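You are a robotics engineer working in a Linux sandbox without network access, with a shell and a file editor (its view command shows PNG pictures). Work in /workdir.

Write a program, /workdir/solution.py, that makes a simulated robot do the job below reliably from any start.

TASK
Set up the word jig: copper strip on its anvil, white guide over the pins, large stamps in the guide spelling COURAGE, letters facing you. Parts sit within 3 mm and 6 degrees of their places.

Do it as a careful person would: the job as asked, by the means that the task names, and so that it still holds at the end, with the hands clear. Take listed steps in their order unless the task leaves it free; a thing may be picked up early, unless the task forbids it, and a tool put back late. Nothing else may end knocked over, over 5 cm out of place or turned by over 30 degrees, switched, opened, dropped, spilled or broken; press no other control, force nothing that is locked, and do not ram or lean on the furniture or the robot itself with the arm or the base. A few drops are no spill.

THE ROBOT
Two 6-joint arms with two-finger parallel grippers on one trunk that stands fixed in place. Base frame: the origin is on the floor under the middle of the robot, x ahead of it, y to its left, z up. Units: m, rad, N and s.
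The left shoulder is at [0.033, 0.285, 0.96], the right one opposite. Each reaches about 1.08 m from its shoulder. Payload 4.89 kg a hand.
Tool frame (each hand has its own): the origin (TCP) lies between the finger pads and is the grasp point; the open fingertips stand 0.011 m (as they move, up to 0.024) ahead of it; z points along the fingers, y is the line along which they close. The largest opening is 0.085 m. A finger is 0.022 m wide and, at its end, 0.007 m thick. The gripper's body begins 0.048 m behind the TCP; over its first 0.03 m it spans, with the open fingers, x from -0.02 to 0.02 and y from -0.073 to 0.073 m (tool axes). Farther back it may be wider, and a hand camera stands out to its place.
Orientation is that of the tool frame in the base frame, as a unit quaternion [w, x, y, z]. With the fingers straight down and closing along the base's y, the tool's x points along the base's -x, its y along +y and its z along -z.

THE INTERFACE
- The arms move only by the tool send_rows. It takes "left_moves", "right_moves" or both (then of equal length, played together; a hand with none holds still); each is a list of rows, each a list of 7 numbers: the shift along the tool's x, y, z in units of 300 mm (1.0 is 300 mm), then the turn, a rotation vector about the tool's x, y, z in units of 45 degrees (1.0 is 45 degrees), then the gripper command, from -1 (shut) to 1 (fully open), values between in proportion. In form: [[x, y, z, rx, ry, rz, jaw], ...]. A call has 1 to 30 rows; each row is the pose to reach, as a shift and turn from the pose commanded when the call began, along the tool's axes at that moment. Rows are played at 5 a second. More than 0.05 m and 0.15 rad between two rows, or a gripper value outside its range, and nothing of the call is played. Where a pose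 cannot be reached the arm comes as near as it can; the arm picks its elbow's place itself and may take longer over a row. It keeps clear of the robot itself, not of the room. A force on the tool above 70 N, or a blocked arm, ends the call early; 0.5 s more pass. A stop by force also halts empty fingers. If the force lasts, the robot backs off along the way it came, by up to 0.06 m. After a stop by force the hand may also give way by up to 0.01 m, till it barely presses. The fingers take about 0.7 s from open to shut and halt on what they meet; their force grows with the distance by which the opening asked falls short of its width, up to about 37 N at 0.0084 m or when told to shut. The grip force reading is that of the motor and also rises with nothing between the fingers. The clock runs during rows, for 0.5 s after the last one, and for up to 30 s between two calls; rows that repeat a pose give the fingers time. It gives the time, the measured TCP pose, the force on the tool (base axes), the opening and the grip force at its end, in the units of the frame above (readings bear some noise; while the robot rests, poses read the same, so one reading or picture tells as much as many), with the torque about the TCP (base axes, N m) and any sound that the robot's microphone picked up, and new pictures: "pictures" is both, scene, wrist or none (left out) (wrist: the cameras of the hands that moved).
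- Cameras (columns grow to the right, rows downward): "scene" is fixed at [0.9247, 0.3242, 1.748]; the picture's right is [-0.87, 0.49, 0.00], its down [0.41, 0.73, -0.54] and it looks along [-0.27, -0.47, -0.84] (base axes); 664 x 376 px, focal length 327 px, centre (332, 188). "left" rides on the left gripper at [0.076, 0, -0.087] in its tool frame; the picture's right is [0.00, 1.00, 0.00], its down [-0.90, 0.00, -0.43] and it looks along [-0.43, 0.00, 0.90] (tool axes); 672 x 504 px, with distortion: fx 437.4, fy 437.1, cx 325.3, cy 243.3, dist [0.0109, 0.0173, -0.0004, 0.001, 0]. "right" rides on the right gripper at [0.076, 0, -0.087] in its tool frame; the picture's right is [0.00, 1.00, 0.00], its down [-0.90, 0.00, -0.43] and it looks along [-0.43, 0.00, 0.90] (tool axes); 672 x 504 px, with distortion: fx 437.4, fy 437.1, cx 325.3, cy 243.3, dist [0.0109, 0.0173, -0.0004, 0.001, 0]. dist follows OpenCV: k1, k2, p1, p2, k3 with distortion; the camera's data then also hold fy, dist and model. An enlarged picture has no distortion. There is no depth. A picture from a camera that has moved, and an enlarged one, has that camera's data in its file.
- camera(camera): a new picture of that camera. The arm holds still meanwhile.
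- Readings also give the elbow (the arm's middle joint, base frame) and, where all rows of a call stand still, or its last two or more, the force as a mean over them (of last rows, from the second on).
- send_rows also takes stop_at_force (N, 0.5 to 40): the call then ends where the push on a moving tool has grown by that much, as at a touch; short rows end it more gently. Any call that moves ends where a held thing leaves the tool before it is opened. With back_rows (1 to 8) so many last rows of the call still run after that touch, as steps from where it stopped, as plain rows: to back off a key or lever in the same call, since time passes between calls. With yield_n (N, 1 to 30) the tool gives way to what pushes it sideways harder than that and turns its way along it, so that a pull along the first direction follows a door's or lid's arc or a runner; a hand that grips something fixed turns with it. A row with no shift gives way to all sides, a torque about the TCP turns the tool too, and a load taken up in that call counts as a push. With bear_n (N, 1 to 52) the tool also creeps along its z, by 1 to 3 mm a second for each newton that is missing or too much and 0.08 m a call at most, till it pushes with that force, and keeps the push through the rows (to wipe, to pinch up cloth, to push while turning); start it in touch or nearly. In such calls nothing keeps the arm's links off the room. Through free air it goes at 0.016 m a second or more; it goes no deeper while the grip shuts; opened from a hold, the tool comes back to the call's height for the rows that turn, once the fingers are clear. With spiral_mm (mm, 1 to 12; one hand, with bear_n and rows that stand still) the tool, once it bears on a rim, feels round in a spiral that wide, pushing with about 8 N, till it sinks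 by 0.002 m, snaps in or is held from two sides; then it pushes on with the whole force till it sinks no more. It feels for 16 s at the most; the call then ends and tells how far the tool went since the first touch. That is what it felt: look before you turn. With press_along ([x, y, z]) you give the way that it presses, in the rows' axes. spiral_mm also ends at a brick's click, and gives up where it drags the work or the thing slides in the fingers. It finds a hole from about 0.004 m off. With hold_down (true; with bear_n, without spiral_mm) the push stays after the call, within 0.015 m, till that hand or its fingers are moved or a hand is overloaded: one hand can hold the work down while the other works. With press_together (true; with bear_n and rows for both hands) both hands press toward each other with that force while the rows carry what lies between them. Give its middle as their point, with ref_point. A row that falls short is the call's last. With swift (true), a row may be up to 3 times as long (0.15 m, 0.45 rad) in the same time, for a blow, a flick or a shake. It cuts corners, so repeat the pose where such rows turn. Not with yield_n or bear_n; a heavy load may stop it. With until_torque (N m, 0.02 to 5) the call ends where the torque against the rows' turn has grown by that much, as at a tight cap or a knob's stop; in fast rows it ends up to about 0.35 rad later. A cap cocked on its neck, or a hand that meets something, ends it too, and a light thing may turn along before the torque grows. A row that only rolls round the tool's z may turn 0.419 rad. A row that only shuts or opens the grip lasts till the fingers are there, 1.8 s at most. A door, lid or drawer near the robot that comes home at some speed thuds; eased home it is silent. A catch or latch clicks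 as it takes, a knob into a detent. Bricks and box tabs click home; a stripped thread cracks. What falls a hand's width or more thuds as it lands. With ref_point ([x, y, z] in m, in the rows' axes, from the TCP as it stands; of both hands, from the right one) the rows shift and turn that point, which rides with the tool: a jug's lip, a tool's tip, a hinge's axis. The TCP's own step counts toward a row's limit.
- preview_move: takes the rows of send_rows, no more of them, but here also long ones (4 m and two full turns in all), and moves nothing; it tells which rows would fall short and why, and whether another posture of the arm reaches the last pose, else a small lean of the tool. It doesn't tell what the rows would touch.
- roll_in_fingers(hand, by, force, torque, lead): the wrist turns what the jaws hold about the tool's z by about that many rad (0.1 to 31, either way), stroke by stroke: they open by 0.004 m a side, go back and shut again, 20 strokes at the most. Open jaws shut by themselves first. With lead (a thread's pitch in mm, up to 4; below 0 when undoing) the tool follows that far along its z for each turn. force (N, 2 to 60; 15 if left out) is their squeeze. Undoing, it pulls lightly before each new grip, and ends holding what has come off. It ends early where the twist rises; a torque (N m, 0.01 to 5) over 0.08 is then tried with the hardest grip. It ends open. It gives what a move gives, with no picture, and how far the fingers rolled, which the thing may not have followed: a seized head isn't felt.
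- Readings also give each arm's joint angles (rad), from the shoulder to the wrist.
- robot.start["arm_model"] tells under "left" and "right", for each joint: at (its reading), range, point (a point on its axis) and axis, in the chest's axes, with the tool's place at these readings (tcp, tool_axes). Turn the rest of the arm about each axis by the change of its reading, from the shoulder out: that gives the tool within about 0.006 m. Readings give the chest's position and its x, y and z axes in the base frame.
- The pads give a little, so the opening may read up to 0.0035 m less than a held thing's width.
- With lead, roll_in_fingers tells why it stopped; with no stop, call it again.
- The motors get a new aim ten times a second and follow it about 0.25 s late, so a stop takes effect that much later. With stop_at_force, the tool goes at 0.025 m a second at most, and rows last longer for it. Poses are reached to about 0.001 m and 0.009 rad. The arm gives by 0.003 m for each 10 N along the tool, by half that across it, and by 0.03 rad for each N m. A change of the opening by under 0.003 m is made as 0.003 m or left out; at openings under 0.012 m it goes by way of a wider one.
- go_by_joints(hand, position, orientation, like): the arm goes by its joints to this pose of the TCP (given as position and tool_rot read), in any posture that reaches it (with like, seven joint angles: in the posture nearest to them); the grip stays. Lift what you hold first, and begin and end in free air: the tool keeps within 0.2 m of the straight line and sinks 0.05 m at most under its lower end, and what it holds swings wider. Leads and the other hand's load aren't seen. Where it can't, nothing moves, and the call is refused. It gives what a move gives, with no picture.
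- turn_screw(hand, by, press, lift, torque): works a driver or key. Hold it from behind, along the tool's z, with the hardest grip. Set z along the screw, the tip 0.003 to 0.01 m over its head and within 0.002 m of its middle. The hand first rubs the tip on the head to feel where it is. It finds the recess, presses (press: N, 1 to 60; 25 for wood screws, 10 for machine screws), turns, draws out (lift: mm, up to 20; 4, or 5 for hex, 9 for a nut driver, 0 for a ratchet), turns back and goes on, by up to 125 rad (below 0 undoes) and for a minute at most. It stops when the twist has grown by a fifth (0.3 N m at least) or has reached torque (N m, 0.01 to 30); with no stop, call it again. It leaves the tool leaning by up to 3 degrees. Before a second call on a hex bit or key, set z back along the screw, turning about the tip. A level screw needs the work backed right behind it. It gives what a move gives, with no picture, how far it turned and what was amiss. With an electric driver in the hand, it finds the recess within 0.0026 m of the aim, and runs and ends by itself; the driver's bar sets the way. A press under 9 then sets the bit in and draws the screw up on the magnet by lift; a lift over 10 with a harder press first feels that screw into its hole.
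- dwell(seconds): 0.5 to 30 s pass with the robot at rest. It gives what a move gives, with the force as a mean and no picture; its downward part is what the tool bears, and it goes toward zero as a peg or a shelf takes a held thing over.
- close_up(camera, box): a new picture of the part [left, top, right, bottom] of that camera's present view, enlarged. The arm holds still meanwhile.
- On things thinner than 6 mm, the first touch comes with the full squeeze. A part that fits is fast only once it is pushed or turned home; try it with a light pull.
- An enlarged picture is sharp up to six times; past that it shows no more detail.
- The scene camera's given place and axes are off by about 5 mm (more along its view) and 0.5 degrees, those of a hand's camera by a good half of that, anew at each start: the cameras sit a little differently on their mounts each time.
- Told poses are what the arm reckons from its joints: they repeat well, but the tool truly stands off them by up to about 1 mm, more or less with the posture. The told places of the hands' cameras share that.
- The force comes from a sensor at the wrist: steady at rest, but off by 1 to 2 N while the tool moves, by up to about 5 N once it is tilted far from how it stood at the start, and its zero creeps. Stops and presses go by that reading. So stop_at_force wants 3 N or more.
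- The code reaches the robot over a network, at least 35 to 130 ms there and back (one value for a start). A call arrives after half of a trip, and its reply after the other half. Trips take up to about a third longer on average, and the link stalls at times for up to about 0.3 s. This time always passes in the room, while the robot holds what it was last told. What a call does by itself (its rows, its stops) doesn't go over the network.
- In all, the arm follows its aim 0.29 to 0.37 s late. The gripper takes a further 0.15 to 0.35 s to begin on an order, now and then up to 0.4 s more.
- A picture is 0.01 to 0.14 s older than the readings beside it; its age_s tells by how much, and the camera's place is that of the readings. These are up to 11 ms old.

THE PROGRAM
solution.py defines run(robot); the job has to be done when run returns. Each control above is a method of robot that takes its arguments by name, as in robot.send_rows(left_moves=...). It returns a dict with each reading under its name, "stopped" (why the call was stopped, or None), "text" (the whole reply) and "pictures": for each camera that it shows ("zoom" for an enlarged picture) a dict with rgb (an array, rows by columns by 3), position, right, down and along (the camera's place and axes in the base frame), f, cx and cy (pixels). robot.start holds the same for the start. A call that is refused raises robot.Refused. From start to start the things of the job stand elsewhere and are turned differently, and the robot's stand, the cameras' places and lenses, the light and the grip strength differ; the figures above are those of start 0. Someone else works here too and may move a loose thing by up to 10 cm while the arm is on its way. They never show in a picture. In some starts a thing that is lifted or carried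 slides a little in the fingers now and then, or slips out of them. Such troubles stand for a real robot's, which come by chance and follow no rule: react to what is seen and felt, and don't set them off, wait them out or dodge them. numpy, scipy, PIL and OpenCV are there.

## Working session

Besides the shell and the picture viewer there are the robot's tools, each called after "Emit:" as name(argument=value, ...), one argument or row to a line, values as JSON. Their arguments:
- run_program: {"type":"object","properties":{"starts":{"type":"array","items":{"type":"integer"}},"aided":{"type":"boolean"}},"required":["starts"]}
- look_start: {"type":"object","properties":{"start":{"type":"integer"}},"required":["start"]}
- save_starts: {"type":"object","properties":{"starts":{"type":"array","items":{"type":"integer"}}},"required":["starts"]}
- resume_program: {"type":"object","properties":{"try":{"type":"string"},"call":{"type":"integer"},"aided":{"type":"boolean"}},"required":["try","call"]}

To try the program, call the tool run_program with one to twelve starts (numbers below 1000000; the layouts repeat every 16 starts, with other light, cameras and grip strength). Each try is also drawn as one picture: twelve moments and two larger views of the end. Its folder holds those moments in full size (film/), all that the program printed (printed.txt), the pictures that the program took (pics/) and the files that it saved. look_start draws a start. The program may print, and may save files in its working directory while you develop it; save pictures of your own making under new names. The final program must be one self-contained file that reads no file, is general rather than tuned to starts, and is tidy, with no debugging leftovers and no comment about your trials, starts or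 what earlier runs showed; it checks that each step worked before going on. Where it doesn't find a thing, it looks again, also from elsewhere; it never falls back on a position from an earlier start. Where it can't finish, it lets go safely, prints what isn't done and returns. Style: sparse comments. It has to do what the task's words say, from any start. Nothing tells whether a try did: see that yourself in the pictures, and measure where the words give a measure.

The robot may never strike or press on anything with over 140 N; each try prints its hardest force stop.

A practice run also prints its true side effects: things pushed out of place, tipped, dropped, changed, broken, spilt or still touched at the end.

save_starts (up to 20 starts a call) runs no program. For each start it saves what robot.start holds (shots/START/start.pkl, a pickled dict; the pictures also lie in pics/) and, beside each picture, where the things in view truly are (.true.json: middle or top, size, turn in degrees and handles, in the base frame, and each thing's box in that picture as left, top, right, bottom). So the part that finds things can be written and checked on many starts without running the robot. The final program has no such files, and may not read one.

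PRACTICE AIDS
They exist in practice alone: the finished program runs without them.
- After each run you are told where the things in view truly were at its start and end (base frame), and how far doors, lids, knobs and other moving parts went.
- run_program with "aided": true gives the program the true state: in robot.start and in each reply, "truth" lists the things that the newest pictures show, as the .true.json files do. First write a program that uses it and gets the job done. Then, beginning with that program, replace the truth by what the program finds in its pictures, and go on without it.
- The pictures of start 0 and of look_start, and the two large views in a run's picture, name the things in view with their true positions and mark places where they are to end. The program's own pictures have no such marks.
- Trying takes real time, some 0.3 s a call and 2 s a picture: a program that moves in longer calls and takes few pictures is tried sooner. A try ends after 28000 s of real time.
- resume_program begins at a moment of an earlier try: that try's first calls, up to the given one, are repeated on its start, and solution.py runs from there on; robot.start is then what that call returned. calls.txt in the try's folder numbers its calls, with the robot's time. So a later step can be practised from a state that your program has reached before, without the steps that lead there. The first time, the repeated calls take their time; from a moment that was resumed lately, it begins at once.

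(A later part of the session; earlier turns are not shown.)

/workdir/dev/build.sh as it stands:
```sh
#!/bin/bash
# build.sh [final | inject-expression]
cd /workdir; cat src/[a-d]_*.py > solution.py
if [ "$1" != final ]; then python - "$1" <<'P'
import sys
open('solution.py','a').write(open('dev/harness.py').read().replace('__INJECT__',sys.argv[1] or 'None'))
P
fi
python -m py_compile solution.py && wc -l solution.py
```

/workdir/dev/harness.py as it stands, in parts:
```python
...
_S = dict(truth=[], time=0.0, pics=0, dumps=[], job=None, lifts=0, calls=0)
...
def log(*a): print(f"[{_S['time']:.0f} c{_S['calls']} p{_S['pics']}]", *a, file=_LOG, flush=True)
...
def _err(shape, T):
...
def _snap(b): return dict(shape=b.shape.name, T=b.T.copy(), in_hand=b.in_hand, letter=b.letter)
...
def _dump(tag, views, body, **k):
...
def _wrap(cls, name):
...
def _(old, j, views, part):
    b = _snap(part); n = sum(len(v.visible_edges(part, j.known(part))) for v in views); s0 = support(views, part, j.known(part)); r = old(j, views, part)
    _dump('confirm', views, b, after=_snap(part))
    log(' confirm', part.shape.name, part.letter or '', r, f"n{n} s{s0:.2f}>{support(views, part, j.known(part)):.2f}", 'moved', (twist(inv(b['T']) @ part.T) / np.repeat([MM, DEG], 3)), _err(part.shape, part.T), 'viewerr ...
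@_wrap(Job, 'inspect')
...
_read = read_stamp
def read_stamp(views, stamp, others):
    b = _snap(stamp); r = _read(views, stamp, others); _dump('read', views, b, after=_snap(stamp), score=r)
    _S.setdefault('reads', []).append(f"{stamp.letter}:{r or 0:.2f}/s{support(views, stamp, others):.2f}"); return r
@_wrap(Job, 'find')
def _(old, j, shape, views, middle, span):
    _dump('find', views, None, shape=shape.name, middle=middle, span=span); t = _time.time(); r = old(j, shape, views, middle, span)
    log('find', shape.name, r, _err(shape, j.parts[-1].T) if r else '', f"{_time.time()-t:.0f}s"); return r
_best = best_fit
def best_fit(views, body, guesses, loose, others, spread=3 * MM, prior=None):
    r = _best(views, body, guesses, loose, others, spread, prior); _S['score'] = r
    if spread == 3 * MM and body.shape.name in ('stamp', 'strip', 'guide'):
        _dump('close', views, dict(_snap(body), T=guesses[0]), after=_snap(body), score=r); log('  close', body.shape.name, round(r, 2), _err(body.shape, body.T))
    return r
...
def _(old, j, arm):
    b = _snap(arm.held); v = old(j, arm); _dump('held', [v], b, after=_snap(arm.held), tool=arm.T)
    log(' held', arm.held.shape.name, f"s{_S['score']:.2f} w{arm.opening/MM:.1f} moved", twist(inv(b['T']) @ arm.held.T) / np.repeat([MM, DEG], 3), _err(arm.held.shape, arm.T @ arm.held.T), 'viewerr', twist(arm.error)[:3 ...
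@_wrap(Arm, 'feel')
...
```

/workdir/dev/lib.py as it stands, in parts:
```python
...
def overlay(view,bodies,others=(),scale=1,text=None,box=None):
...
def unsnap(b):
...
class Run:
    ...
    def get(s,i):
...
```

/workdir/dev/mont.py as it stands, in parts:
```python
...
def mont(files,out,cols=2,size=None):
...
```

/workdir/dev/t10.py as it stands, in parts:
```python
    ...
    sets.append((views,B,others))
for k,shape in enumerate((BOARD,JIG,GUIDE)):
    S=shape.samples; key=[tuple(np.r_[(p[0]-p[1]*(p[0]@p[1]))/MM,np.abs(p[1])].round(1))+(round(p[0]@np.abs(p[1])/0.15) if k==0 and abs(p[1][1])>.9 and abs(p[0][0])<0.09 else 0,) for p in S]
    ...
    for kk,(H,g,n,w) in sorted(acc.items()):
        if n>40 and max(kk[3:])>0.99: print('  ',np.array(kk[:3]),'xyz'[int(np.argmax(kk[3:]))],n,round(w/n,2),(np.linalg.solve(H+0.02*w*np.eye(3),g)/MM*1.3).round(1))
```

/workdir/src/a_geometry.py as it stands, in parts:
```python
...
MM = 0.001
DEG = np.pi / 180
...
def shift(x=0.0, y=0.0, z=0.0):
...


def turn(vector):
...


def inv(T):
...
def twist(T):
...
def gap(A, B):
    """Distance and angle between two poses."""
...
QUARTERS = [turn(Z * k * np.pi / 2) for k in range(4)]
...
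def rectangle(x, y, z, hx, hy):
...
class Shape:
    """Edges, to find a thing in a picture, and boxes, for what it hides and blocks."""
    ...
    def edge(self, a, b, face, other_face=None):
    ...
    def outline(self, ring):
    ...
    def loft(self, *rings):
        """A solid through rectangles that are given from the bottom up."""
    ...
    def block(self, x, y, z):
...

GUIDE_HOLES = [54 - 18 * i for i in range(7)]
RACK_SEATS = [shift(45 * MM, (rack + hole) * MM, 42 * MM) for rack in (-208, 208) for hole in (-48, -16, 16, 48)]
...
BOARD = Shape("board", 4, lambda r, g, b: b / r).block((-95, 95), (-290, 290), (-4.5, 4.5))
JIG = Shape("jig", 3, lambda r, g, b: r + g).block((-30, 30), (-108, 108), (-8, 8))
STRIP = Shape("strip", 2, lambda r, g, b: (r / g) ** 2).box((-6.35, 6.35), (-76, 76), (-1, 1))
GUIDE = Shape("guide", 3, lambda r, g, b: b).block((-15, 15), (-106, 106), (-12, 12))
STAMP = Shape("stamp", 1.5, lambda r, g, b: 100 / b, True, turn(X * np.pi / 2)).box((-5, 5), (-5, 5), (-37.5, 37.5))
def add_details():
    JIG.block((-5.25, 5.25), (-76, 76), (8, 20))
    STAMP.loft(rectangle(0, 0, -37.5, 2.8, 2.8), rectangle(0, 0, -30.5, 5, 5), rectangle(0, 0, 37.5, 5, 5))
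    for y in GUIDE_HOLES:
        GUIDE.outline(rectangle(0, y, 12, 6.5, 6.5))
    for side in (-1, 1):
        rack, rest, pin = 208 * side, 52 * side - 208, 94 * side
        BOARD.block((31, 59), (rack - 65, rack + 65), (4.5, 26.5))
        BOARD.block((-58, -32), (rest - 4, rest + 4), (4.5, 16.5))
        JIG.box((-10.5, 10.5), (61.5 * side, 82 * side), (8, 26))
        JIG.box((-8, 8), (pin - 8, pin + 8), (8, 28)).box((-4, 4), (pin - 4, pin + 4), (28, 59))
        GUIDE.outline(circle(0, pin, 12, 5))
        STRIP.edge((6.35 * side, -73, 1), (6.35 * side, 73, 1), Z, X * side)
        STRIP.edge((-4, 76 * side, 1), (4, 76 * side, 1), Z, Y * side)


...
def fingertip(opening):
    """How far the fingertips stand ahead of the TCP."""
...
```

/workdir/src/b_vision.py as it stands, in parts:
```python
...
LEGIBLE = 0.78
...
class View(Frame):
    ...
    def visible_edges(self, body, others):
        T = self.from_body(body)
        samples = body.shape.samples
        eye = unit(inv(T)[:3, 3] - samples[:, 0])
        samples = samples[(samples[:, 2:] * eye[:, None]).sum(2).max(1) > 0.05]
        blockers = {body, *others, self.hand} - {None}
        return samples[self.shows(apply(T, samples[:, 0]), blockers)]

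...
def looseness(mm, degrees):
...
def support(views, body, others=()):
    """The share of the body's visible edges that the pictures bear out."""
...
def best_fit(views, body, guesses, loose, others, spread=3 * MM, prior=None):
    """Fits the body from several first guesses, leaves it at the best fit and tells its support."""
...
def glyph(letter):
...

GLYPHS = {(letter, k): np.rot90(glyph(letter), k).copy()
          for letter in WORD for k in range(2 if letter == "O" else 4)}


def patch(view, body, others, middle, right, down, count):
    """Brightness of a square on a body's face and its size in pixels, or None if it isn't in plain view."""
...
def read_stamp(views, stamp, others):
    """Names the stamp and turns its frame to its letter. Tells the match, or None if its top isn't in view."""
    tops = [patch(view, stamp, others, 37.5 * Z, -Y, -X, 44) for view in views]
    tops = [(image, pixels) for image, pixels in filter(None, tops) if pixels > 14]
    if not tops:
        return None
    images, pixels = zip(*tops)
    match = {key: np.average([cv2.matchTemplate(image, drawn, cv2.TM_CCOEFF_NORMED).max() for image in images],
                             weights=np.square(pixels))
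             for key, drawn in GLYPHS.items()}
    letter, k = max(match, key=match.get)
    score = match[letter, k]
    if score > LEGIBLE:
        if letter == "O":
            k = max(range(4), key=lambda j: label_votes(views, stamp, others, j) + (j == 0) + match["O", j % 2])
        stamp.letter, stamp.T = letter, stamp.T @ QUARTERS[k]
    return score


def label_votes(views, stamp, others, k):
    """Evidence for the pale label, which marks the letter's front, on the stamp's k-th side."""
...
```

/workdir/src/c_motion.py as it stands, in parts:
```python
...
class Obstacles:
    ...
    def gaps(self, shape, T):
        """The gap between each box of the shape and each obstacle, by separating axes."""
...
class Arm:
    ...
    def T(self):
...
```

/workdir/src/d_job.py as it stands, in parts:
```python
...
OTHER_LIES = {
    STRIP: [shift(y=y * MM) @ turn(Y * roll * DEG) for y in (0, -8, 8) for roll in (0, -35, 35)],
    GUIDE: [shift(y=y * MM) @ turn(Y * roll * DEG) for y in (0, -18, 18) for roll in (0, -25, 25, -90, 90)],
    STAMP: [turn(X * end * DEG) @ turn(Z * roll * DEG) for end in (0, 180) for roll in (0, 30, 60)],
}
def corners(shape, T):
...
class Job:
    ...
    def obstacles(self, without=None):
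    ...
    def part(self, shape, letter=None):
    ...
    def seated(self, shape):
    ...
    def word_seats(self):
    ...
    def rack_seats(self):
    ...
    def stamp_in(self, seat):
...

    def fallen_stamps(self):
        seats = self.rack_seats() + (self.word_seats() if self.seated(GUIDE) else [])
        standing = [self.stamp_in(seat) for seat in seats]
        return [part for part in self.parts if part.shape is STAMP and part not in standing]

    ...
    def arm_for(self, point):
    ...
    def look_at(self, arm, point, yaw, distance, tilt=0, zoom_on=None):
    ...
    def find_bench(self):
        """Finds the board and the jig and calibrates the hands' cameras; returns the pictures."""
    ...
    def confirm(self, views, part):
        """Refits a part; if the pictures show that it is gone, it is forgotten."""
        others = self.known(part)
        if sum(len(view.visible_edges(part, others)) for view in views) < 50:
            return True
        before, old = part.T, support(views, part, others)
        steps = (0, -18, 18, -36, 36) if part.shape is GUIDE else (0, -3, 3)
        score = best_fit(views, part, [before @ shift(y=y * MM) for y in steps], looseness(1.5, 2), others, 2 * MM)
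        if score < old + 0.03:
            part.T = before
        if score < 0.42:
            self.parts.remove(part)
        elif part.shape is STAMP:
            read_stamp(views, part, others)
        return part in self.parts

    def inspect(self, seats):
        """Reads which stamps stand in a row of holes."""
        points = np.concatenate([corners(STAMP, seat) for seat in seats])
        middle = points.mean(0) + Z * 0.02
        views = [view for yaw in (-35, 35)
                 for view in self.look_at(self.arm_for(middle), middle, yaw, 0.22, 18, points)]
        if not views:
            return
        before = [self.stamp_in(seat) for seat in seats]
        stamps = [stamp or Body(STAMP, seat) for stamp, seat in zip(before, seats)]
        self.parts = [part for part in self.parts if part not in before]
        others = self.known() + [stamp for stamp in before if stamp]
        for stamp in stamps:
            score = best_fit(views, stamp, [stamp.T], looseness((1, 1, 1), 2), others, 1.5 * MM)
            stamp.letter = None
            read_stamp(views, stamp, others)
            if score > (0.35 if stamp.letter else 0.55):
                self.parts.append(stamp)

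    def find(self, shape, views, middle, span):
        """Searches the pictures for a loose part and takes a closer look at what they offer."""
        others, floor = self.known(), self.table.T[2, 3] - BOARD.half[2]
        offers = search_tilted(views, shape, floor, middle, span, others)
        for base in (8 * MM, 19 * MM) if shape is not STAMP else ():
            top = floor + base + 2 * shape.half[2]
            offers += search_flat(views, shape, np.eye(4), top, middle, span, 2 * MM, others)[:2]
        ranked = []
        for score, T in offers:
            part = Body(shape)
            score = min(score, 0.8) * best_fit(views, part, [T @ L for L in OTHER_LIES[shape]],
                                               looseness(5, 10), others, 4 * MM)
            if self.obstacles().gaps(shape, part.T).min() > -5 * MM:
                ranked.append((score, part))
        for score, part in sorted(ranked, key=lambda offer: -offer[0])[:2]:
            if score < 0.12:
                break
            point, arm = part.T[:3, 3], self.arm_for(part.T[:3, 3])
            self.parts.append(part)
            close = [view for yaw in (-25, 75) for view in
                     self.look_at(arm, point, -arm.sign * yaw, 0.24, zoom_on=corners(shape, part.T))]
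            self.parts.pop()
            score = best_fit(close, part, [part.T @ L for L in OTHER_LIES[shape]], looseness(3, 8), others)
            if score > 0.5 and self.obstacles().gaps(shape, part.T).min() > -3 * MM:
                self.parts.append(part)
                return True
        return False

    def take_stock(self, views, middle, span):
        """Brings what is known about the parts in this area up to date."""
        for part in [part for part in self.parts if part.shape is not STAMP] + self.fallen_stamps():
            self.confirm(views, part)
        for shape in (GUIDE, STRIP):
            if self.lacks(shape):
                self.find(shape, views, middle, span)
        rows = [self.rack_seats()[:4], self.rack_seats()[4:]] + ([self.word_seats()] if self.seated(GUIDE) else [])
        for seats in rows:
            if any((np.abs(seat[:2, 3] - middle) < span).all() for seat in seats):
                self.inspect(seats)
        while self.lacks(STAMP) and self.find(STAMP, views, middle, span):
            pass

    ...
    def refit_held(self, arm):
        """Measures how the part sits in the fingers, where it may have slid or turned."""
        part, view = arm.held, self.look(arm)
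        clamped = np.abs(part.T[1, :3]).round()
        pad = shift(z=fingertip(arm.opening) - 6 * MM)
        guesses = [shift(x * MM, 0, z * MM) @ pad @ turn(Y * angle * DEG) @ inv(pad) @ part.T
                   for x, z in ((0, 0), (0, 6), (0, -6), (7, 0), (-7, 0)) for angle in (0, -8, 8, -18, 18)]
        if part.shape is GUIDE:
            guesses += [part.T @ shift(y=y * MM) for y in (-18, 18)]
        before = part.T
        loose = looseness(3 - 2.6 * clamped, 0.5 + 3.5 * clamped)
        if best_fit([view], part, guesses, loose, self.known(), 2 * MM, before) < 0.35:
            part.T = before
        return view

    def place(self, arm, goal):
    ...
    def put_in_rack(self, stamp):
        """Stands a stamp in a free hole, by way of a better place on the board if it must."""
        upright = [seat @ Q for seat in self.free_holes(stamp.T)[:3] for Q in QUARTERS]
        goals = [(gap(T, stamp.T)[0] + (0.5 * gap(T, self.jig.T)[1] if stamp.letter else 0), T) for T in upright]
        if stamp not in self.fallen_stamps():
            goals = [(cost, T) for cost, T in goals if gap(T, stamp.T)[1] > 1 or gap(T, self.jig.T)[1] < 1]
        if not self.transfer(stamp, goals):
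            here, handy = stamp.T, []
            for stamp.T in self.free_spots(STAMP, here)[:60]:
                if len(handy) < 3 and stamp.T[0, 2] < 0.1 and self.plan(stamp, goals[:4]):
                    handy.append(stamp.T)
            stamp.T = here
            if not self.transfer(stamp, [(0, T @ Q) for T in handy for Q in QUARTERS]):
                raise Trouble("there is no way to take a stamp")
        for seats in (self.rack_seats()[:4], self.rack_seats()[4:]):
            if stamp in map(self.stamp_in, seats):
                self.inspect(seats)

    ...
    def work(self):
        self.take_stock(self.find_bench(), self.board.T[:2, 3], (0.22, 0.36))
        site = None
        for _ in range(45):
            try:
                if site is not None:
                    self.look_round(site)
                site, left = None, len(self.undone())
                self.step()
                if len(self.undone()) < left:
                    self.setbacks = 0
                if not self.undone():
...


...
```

```bash
cd /workdir && python - <<'P'
import re
p='src/a_geometry.py'; s=open(p).read()
s=s.replace("""block((-30, 30), (-108, 108), (-8, 8))""","""block((-29.5, 29.5), (-108, 108), (-8, 8))""")
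s=s.replace("""    STAMP.loft(rectangle(0, 0, -37.5, 2.8, 2.8), rectangle(0, 0, -30.5, 5, 5), rectangle(0, 0, 37.5, 5, 5))
""","""    STAMP.loft(*[rectangle(0, 0, z, half, half) for z, half in ((-37.5, 2.8), (-30.5, 4.9), (37.4, 4.9))])
    for z in LABEL:
        STAMP.edge((-5, -4.3, z), (-5, 4.3, z), -X)
""")
s=s.replace("GUIDE_HOLES = [54","LABEL = (20, 32)  # where the pale label on a stamp's front begins and ends\nGUIDE_HOLES = [54")
s=s.replace("rectangle(0, y, 12, 6.5, 6.5)","rectangle(0, y, 12, 6, 6)")
s=s.replace("52 * side - 208","54.7 * side - 208").replace("(rack - 65, rack + 65), (4.5, 26.5)","(rack - 66, rack + 66), (4.5, 26.8)").replace("BOARD.block((-58, -32)","BOARD.block((-60.5, -29.5)")
open(p,'w').write(s)
p='src/b_vision.py'; s=open(p).read()
s=s.replace("""        blockers = {body, *others, self.hand} - {None}
""","""        blockers = {body, *others, self.hand} - {None, body if len(body.shape.boxes) == 1 else None}
""")
open(p,'w').write(s)
P
sed -i 's/^for k,shape in enumerate((BOARD,JIG,GUIDE))/for k,shape in enumerate((BOARD,JIG))/; s/if n>40 and max(kk\[3:\])>0.99:/if n>40 and max(kk[3:])>0.99 and np.abs(np.linalg.solve(H+0.02*w*np.eye(3),g)).max()>0.35*MM:/' dev/t10.py; python dev/t10.py
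cat > dev/t11.py <<'E'
exec(open('/workdir/dev/lib.py').read())
r=Run('008_start1'); ims=[]
for i,dd in enumerate(r.d):
    if dd['tag']!='held' or dd['body']['shape']!='stamp': continue
    d,views,known=r.get(i); v=views[0]; b=unsnap(d['body']); known=[k for k in known if not k.in_hand]
    tr=min((o for o in d['truth'] if 'letter stamp' in o['name']),key=lambda o:np.linalg.norm((v.told@b.T)[:3,3]-o['centre']))
    out=f"{i} tilt{tr['tilt']} prior err {((v.told@b.T)[:3,3]-tr['centre'])/MM} s{support([v],b,known):.2f}"; T0=b.T
    clamped = np.abs(b.T[1, :3]).round()
    for loose in (looseness(1-.6*clamped,.5+1*clamped),looseness(3 - 2.6 * clamped, 0.5 + 3.5 * clamped)):
        pad = shift(z=fingertip(v.opening) - 6 * MM)
        guesses = [shift(x * MM, 0, z * MM) @ pad @ turn(Y * angle * DEG) @ inv(pad) @ T0 for x, z in ((0, 0), (0, 6), (0, -6), (7, 0), (-7, 0)) for angle in (0, -8, 8, -18, 18)]
        sc=best_fit([v],b,guesses,loose,known,2*MM,T0); out+=f" | s{sc:.2f} {((v.told@b.T)[:3,3]-tr['centre'])/MM} rot {gap(T0,b.T)[1]/DEG:.1f}"
    print(out)
    ims.append(overlay(v,[b],known,scale=3,text=f"{i}",box=(280,150,380,400)))
mont(ims,'/workdir/tmp/m.png',6)
E
python dev/t11.py
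```

```text
8 8 [0.695, 0.05, 0.842] [array([ 3.1 ,  0.71, -9.57, -0.1 ,  0.3 , -0.26]), array([ 3.17,  0.42, -1.92, -0.37, -0.14, -0.13])] [0.16 0.06 0.45]
0 8 [0.795, -0.05, 0.842] [array([-4.27, -0.26,  7.24, -0.04,  0.11, -0.22]), array([ 1.31, -1.62, -1.93,  0.05, -0.01, -0.07])] [-0.07 -0.04  0.64]
2 8 [0.645, 0.05, 0.842] [array([ 0.34,  1.88,  2.92,  0.09,  0.16, -0.06]), array([-0.78, -0.31,  5.01,  0.09,  0.08,  0.1 ])] [-0.1   0.03  0.49]
4 8 [0.745, -0.05, 0.842] [array([ 3.53, -1.11,  5.43, -0.2 ,  0.16, -0.23]), array([ 1.65, -0.67,  4.04,  0.12,  0.12,  0.25])] [0.27 0.05 0.68]
5 8 [0.695, 0.05, 0.842] [array([ 1.63,  0.01, -0.17, -0.18,  0.01, -0.06]), array([-1.33,  0.93, -0.68,  0.18, -0.1 ,  0.2 ])] [ 0.06 -0.44  0.61]
1 8 [0.795, 0.05, 0.842] [array([-0.33,  0.07, -2.71,  0.08, -0.11,  0.01]), array([ 0.54, -0.08, -2.84, -0.01,  0.1 , -0.37])] [ 0.18 -0.11  0.43]
board
   [ -60.5 -157.3    0. ] z 54 0.27 [0.7 0.1 0. ]
   [ -60.5 -149.3    0. ] z 54 0.41 [-0.9  0.4  0. ]
   [-60.5   0.    4.5] y 60 0.66 [ 1.  -0.   0.3]
   [-60.5   0.   16.5] y 60 0.82 [ 0.6 -0.   0.1]
   [-29.5   0.   16.5] y 72 0.82 [-0.6 -0.  -0.2]
   [   0.  -258.7    4.5] x 60 0.65 [-0.  -0.9  0.3]
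   [   0.  -149.3    4.5] x 54 0.54 [-0.  -0.3  0.8]
   [   0.  -142.     4.5] x 84 0.81 [-0.  -0.2  0.7]
   [   0.  -142.    26.8] x 194 0.77 [ 0.  -0.1  0.5]
   [  0.  142.    4.5] x 80 0.76 [0.  0.1 1. ]
   [  0.  274.   26.8] x 126 0.83 [-0.   0.4  0.6]
   [  31. -274.    0.] z 117 0.8 [ 0.2 -0.5  0. ]
jig
   [ -29.5 -108.     0. ] z 120 0.42 [-0.1  0.9  0. ]
   [-29.5   0.   -8. ] y 2029 0.74 [ 1.4 -0.   0.2]
   [-29.5 108.    0. ] z 120 0.65 [-0.2 -1.9 -0. ]
   [-5.2  0.   8. ] y 1214 0.7 [0.5 0.  0.1]
   [  0. 108.   8.] x 432 0.85 [-0.   0.  -0.6]
21 tilt2 prior err [ 0.62  1.42 -0.9 ] s0.45 | s0.55 [ 0.47  0.28 -0.57] rot 1.7 | s0.57 [ 0.47 -0.01 -0.99] rot 1.7
26 tilt1 prior err [ 0.44 -0.05  0.09] s0.54 | s0.67 [ 0.18 -0.38 -0.54] rot 0.8 | s0.69 [ 1.02 -0.37 -2.  ] rot 1.2
27 tilt8 prior err [-0.51 -0.66 -6.28] s0.60 | s0.65 [-0.42 -0.45 -6.19] rot 0.4 | s0.67 [ 1.4  -0.43 -3.8 ] rot 8.7
28 tilt9 prior err [ 0.29 -0.5  -7.59] s0.62 | s0.64 [-0.08 -0.4  -7.53] rot 1.2 | s0.67 [ 1.53 -0.43 -4.04] rot 9.1
33 tilt3 prior err [ 0.35 -2.66  0.9 ] s0.55 | s0.67 [ 0.07 -1.31  1.34] rot 2.5 | s0.70 [0.08 0.08 0.56] rot 2.2
38 tilt1 prior err [-0.02  1.61 -2.06] s0.61 | s0.70 [-0.16  2.03 -1.35] rot 0.8 | s0.71 [-0.15  2.09 -1.39] rot 0.9
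43 tilt0 prior err [ 0.45  1.44 -1.52] s0.68 | s0.71 [ 0.32  1.75 -1.47] rot 0.6 | s0.72 [ 0.32  2.38 -2.  ] rot 0.9
44 tilt5 prior err [0.58 2.73 1.75] s0.68 | s0.71 [0.59 2.28 1.67] rot 1.1 | s0.73 [0.58 2.14 2.64] rot 2.5
49 tilt1 prior err [ 0.78 -1.93 -1.1 ] s0.57 | s0.64 [ 0.56 -1.3  -1.19] rot 1.4 | s0.65 [ 0.56 -1.08 -0.86] rot 1.5
53 tilt1 prior err [ 0.66 -1.63 -2.9 ] s0.58 | s0.64 [ 0.59 -1.61 -2.33] rot 1.5 | s0.65 [ 0.57 -0.86 -1.57] rot 1.1
57 tilt1 prior err [-0.25 -2.74 -1.94] s0.62 | s0.68 [-0.18 -1.77 -1.99] rot 1.8 | s0.70 [-0.18 -1.31 -1.45] rot 1.6
```

View /workdir/tmp/m.png

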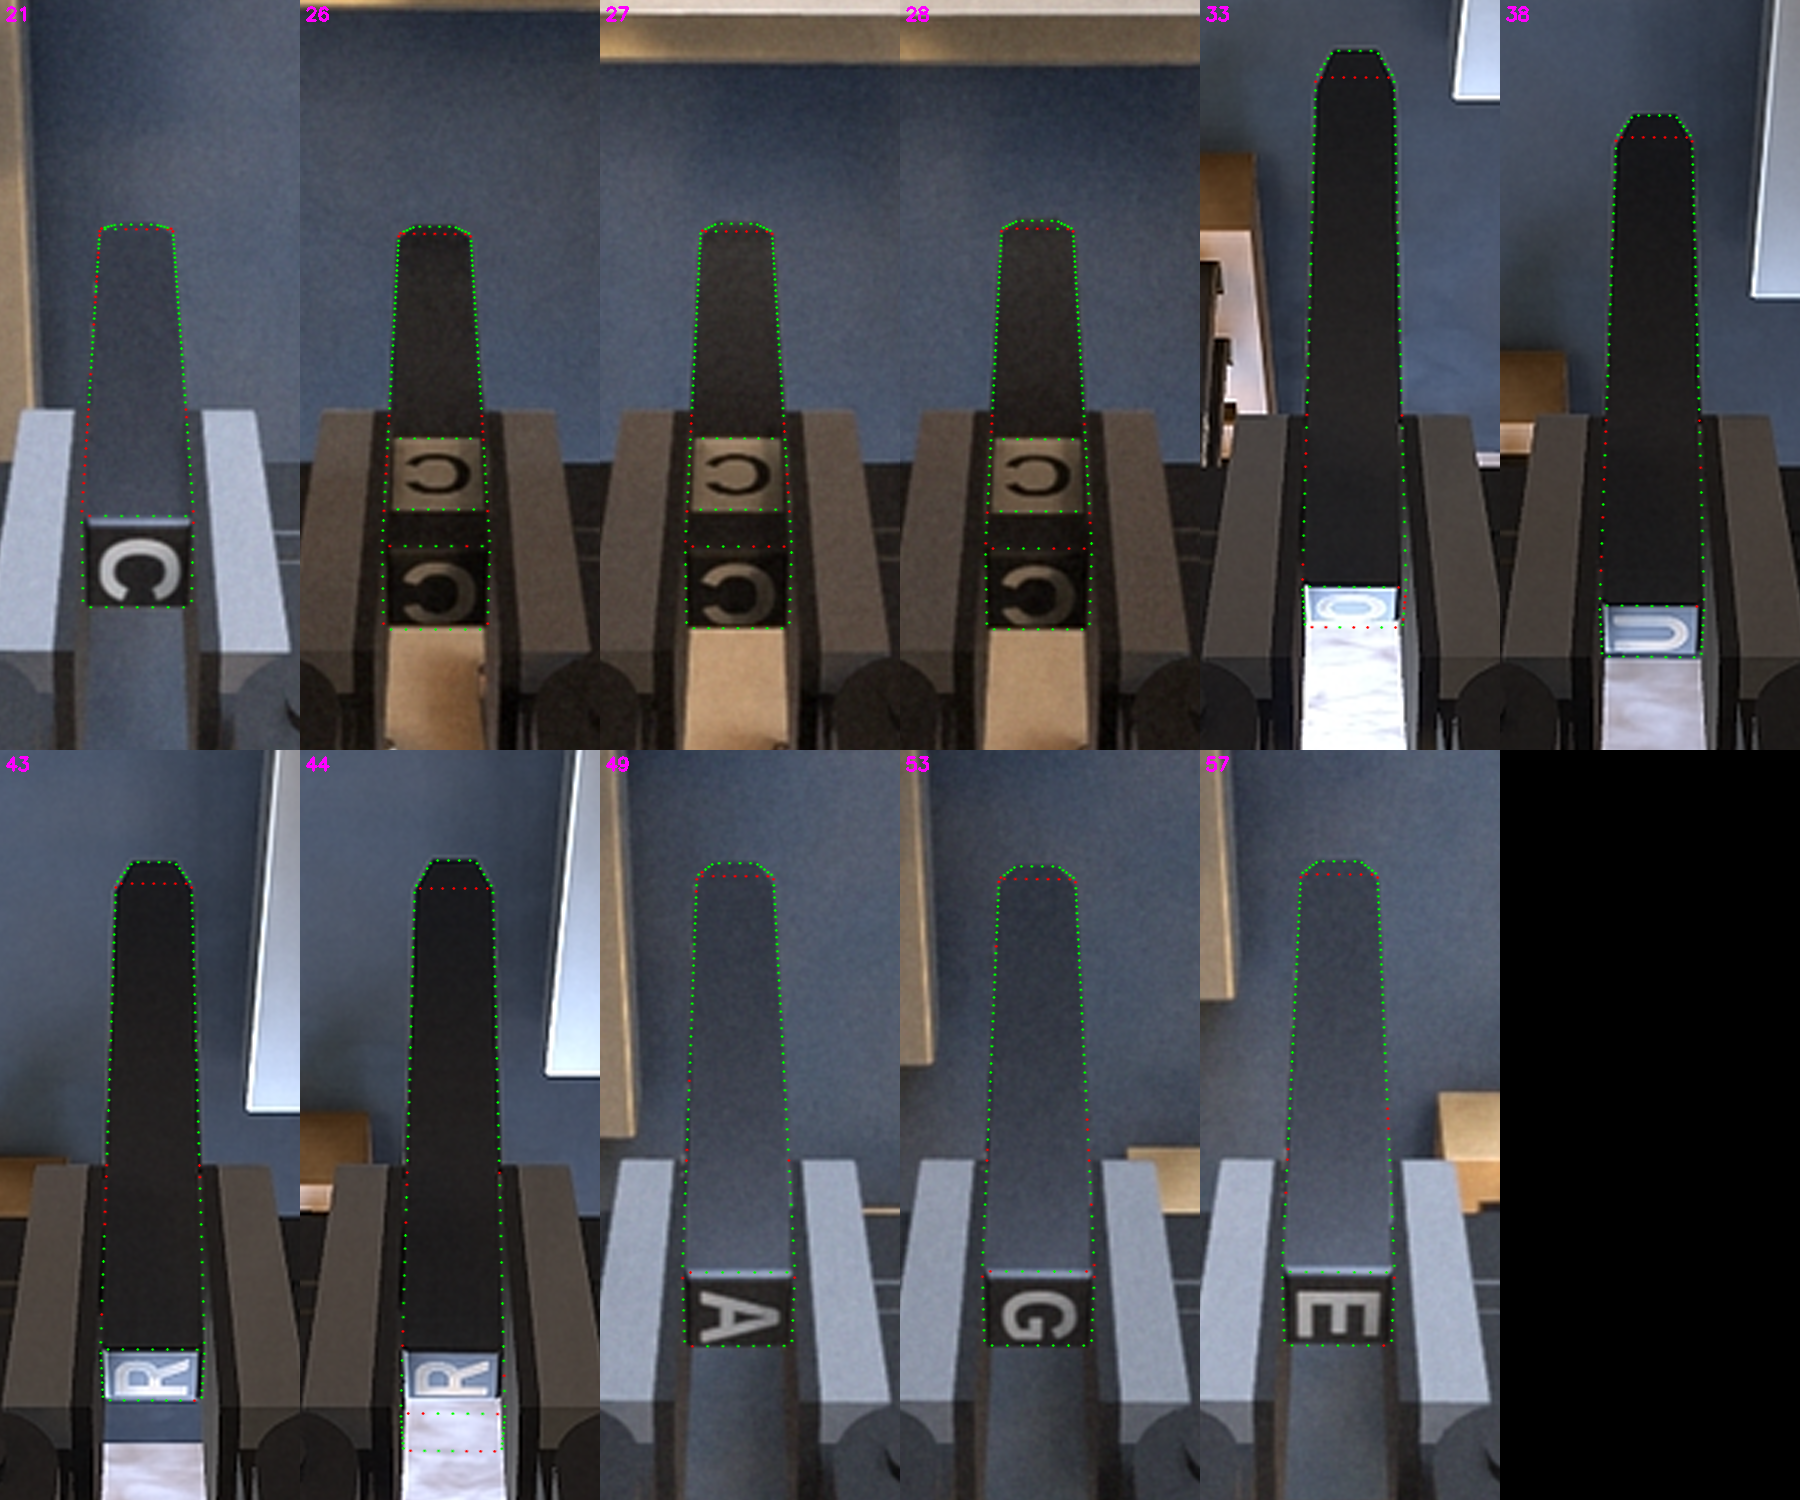

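```bash
cd /workdir && python - <<'P'
def sub(p,*pairs):
    s=open(p).read()
    for a,b in pairs:
        assert s.count(a)==1,(s.count(a),a)
        s=s.replace(a,b)
    open(p,'w').write(s)
open('dev/sub.py','w').write('''def sub(p,*pairs):
    s=open(p).read()
    for a,b in pairs:
        assert s.count(a)==1,(s.count(a),a)
        s=s.replace(a,b)
    open(p,'w').write(s)
''')
sub('src/a_geometry.py',("(-30.5, 4.9), (37.4, 4.9)","(-30.5, 4.85), (37.4, 4.85)"),("BOARD.block((-60.5, -29.5)","BOARD.block((-60, -30)"),("(4.5, 26.8)","(4.5, 27)"))
sub('src/b_vision.py',
("""        samples = body.shape.samples
""","""        samples = np.concatenate([body.shape.samples, LETTER_EDGES[body.letter]]) if body.letter else body.shape.samples
"""),
("""GLYPHS = {(letter, k): np.rot90(glyph(letter), k).copy()
          for letter in WORD for k in range(2 if letter == "O" else 4)}
""","""def letter_edges(letter):
    \"\"\"The outline of a letter on a stamp's head.\"\"\"
    shape = Shape(letter, 2)
    drawn = np.uint8(cv2.resize(glyph(letter), None, fx=5, fy=5) > 1)
    for contour in cv2.findContours(drawn, cv2.RETR_LIST, cv2.CHAIN_APPROX_NONE)[0]:
        columns, rows = ((len(drawn) - 1) / 2 - contour[::26, 0].T) / 20
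        shape.outline(np.c_[rows, columns, np.full(len(rows), 37.5)])
    return shape.samples


GLYPHS = {(letter, k): np.rot90(glyph(letter), k).copy()
          for letter in WORD for k in range(2 if letter == "O" else 4)}
LETTER_EDGES = {letter: letter_edges(letter) for letter in WORD}
"""))
sub('src/d_job.py',
("""    def fallen_stamps(self):
        seats = self.rack_seats() + (self.word_seats() if self.seated(GUIDE) else [])
        standing = [self.stamp_in(seat) for seat in seats]
""","""    def rows(self):
        return [self.rack_seats()[:4], self.rack_seats()[4:]] + ([self.word_seats()] if self.seated(GUIDE) else [])

    def settle(self, stamp, tolerance):
        \"\"\"A hole tells the place of a stamp that stands in it better than a picture does.\"\"\"
        for seat, Q in itertools.product(itertools.chain(*self.rows()), QUARTERS):
            distance, angle = gap(stamp.T, seat @ Q)
            if distance < tolerance and angle < 9 * DEG:
                stamp.T = seat @ Q

    def fallen_stamps(self):
        standing = [self.stamp_in(seat) for seat in itertools.chain(*self.rows())]
"""),
("""        elif part.shape is STAMP:
            read_stamp(views, part, others)
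        return part in self.parts
""","""        elif part.shape is STAMP:
            read_stamp(views, part, others)
            self.settle(part, 4.5 * MM)
        return part in self.parts
"""),
("""            score = best_fit(views, stamp, [stamp.T], looseness((1, 1, 1), 2), others, 1.5 * MM)
            stamp.letter = None
            read_stamp(views, stamp, others)
""","""            stamp.letter = None
            guesses = [stamp.T @ shift(z=z * MM) for z in (0, 4, 9)]
            score = best_fit(views, stamp, guesses, looseness((1, 1, 2), 2), others, 1.5 * MM, stamp.T)
            read_stamp(views, stamp, others)
            self.settle(stamp, 2.5 * MM)
"""),
("""            point, arm = part.T[:3, 3], self.arm_for(part.T[:3, 3])
            self.parts.append(part)
            close = [view for yaw in (-25, 75) for view in
                     self.look_at(arm, point, -arm.sign * yaw, 0.24, zoom_on=corners(shape, part.T))]
            self.parts.pop()
            score = best_fit(close, part, [part.T @ L for L in OTHER_LIES[shape]], looseness(3, 8), others)
            if score > 0.5 and self.obstacles().gaps(shape, part.T).min() > -3 * MM:
                self.parts.append(part)
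                return True
        return False
""","""            if self.examine(part):
                return True
        return False

    def examine(self, part):
        \"\"\"Looks closely where a part seems to be, and keeps it if it is there.\"\"\"
        point, arm, others = part.T[:3, 3], self.arm_for(part.T[:3, 3]), self.known()
        ends = np.arctan2(part.T[1, 2], part.T[0, 2]) / DEG + np.array([35, 215])
        aims = zip(ends, (15, 15)) if part.shape is STAMP else ((25 * arm.sign, 0), (-75 * arm.sign, 0))
        self.parts.append(part)
        views = [view for yaw, tilt in aims
                 for view in self.look_at(arm, point, yaw, 0.24, tilt, corners(part.shape, part.T))]
        score = best_fit(views, part, [part.T @ L for L in OTHER_LIES[part.shape]], looseness(3, 8), others)
        if part.shape is STAMP and not read_stamp(views, part, others):
            first = part.T
            best_fit(views, part, [first @ turn(X * np.pi)], looseness(2, 3), others)
            if not read_stamp(views, part, others):
                part.T = first
        if score < 0.5 and not part.letter or self.obstacles(part).gaps(part.shape, part.T).min() < -3 * MM:
            self.parts.remove(part)
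        return part in self.parts
"""),
("""        rows = [self.rack_seats()[:4], self.rack_seats()[4:]] + ([self.word_seats()] if self.seated(GUIDE) else [])
        for seats in rows:
""","""        for seats in self.rows():
"""),
("""        for seats in (self.rack_seats()[:4], self.rack_seats()[4:]):
""","""        for seats in self.rows():
"""),
("""        before = part.T
        loose = looseness(3 - 2.6 * clamped, 0.5 + 3.5 * clamped)
        if best_fit([view], part, guesses, loose, self.known(), 2 * MM, before) < 0.35:
            part.T = before
        return view
""","""        before, loose = part.T, looseness(3 - 2.6 * clamped, 0.5 + 3.5 * clamped)
        firm = best_fit([view], part, [before], looseness(0.6, 0.5 + clamped), self.known(), 1.2 * MM)
        unmoved = part.T
        if best_fit([view], part, guesses, loose, self.known(), 2 * MM, before) < max(firm + 0.02, 0.35):
            part.T = unmoved
        return view
"""),
("""        self.take_stock(self.find_bench(), self.board.T[:2, 3], (0.22, 0.36))
        site = None
        for _ in range(45):
            try:
                if site is not None:
""","""        site = None
        for _ in range(45):
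            try:
                if not self.fixed:
                    self.take_stock(self.find_bench(), self.board.T[:2, 3], (0.22, 0.36))
                elif site is not None:
"""),
)
sub('src/b_vision.py',
('''    """Names the stamp and turns its frame to its letter. Tells the match, or None if its top isn't in view."""''','''    """Names the stamp and turns its frame to its letter; False if its head shows none of the word's."""'''),
("""    if not tops:
        return None
""","""    if not tops:
        return False
"""),
("""    score = match[letter, k]
    if score > LEGIBLE:
        if letter == "O":
            k = max(range(4), key=lambda j: label_votes(views, stamp, others, j) + (j == 0) + match["O", j % 2])
        stamp.letter, stamp.T = letter, stamp.T @ QUARTERS[k]
    return score
""","""    if match[letter, k] < LEGIBLE:
        return False
    if letter == "O":
        k = max(range(4), key=lambda j: label_votes(views, stamp, others, j) + (j == 0) + match["O", j % 2])
    stamp.letter, stamp.T = letter, stamp.T @ QUARTERS[k]
    return True
"""))
sub('dev/harness.py',
("""    b = _snap(stamp); r = _read(views, stamp, others); _dump('read', views, b, after=_snap(stamp), score=r)
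    _S.setdefault('reads', []).append(f"{stamp.letter}:{r or 0:.2f}/s{support(views, stamp, others):.2f}"); return r""",
"""    tops = [(i, p) for i, p in filter(None, [patch(v, stamp, others, 37.5 * Z, -Y, -X, 44) for v in views]) if p > 14]
    m = sorted(((np.average([cv2.matchTemplate(i, g, cv2.TM_CCOEFF_NORMED).max() for i, _ in tops], weights=[p * p for _, p in tops]), k[0]) for k, g in GLYPHS.items()), reverse=True) if tops else [(0, '-')]
    s = support(views, stamp, others); b = _snap(stamp); r = _read(views, stamp, others); _dump('read', views, b, after=_snap(stamp), score=m[0][0])
    _S.setdefault('reads', []).append(f"{m[0][1]}:{m[0][0]:.2f}/s{s:.2f}"); return r
@_wrap(Job, 'examine')
def _(old, j, part):
    _S['reads'] = []; T = part.T; r = old(j, part)
    log(' examine', part.shape.name, part.letter or '', r, ' '.join(_S['reads']), 'from', (T[:3, 3] / MM).round(), 'to', _err(part.shape, part.T), 'axis', (part.T[:3, 2 if part.shape is STAMP else 1] * 100).round()); return r"""),
("log('  close', body.shape.name, round(r, 2), _err(body.shape, body.T))","_S.setdefault('reads', []).append(f'fit{r:.2f}')"),
("""    log('find', shape.name, r, _err(shape, j.parts[-1].T) if r else '', f"{_time.time()-t:.0f}s"); return r""","""    r or log('find', shape.name, r, f"{_time.time()-t:.0f}s"); return r"""),
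("""    b = _snap(part); n = sum(""","""    _S['reads'] = []; b = _snap(part); n = sum("""),
("""_err(part.shape, part.T), 'viewerr', twist(inv(views[0].told) @ views[0].T)[:3] / MM); return r""","""_err(part.shape, part.T), *_S['reads']); return r"""),
("""_err(arm.held.shape, arm.T @ arm.held.T), 'viewerr', twist(arm.error)[:3] / MM); return v""","""_err(arm.held.shape, arm.T @ arm.held.T)); return v"""),
)
P
python dev/t11.py; cat > dev/t12.py <<'E'
exec(open('/workdir/dev/lib.py').read())
r=Run('008_start1'); d,views,known=r.get(59)
ims=[]
for i in range(59,66):
    b=unsnap(r.d[i]['after']); known=[k for k in known if gap(k.T,b.T)[0]>0.005]+[b]
mont([overlay(v,known[-7:],known,scale=2,box=(100,130,600,480)) for v in views],'/workdir/tmp/m2.png',2)
print({k:len(v) for k,v in LETTER_EDGES.items()})
E
python dev/t12.py
```

```text
21 tilt2 prior err [ 0.62  1.42 -0.9 ] s0.47 | s0.59 [ 0.51  0.2  -0.39] rot 1.4 | s0.60 [ 0.51  0.03 -0.58] rot 1.5
26 tilt1 prior err [ 0.44 -0.05  0.09] s0.57 | s0.69 [ 0.04 -0.34 -0.19] rot 0.9 | s0.69 [ 0.27 -0.33 -0.62] rot 1.0
27 tilt8 prior err [-0.51 -0.66 -6.28] s0.53 | s0.59 [ 1.5  -0.44 -4.03] rot 8.6 | s0.66 [ 1.   -0.42 -2.77] rot 8.6
28 tilt9 prior err [ 0.29 -0.5  -7.59] s0.55 | s0.59 [-0.12 -0.4  -7.28] rot 1.3 | s0.66 [ 1.44 -0.42 -3.62] rot 9.2
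33 tilt3 prior err [ 0.35 -2.66  0.9 ] s0.57 | s0.67 [ 0.11 -1.36  1.15] rot 2.8 | s0.70 [ 0.1  -0.24  0.59] rot 2.6
38 tilt1 prior err [-0.02  1.61 -2.06] s0.61 | s0.72 [-0.16  1.85 -1.16] rot 0.8 | s0.73 [-0.16  1.26 -0.65] rot 0.6
43 tilt0 prior err [ 0.45  1.44 -1.52] s0.66 | s0.74 [ 0.32  1.49 -1.2 ] rot 0.5 | s0.74 [ 0.32  1.29 -1.03] rot 0.4
44 tilt5 prior err [0.58 2.73 1.75] s0.61 | s0.69 [ 0.62  1.61 -0.89] rot 3.3 | s0.72 [ 0.62  1.4  -0.81] rot 3.7
49 tilt1 prior err [ 0.78 -1.93 -1.1 ] s0.54 | s0.66 [ 0.57 -1.41 -0.83] rot 1.9 | s0.67 [ 0.55 -0.81 -0.12] rot 1.7
53 tilt1 prior err [ 0.66 -1.63 -2.9 ] s0.53 | s0.67 [ 0.59 -1.53 -2.12] rot 1.6 | s0.70 [ 0.58 -0.64 -0.96] rot 1.2
57 tilt1 prior err [-0.25 -2.74 -1.94] s0.61 | s0.71 [-0.18 -1.64 -1.64] rot 1.9 | s0.74 [-0.18 -0.6  -0.34] rot 1.4
{'C': 23, 'O': 24, 'U': 24, 'R': 26, 'A': 21, 'G': 25, 'E': 28}
```

View /workdir/tmp/m2.png

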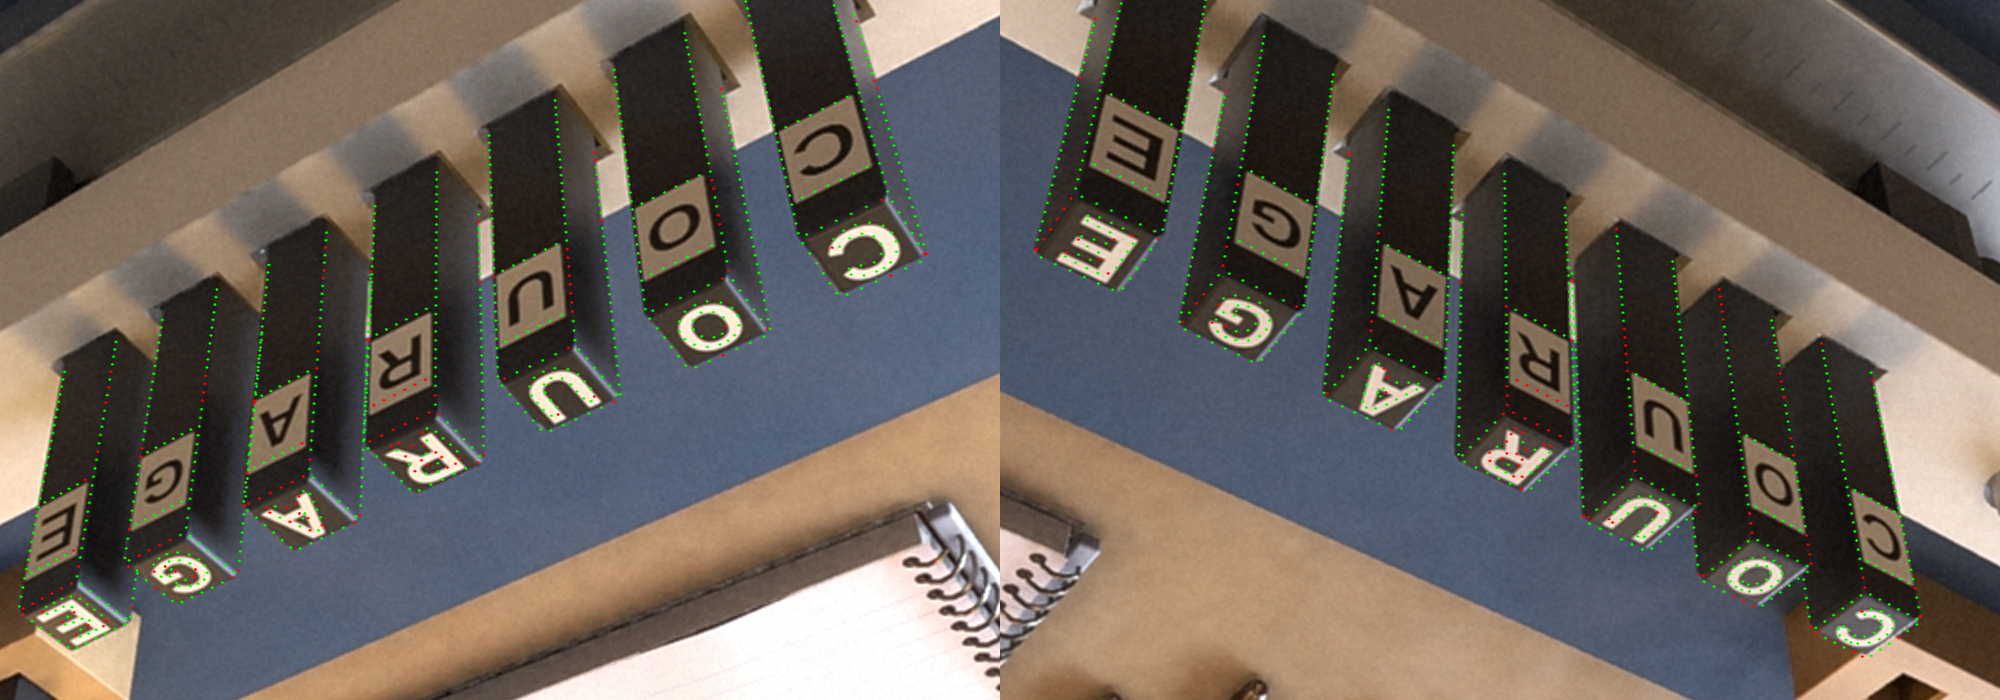

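```bash
cd /workdir && python - <<'P'
exec(open('dev/sub.py').read())
sub('src/d_job.py',("""        firm = best_fit([view], part, [before], looseness(0.6, 0.5 + clamped), self.known(), 1.2 * MM)
        unmoved = part.T
        if best_fit([view], part, guesses, loose, self.known(), 2 * MM, before) < max(firm + 0.02, 0.35):
            part.T = unmoved
""","""        if best_fit([view], part, guesses, loose, self.known(), 2 * MM, before) < 0.35:
            part.T = before
"""))
P
dev/build.sh
```

```text
1357 solution.py
```

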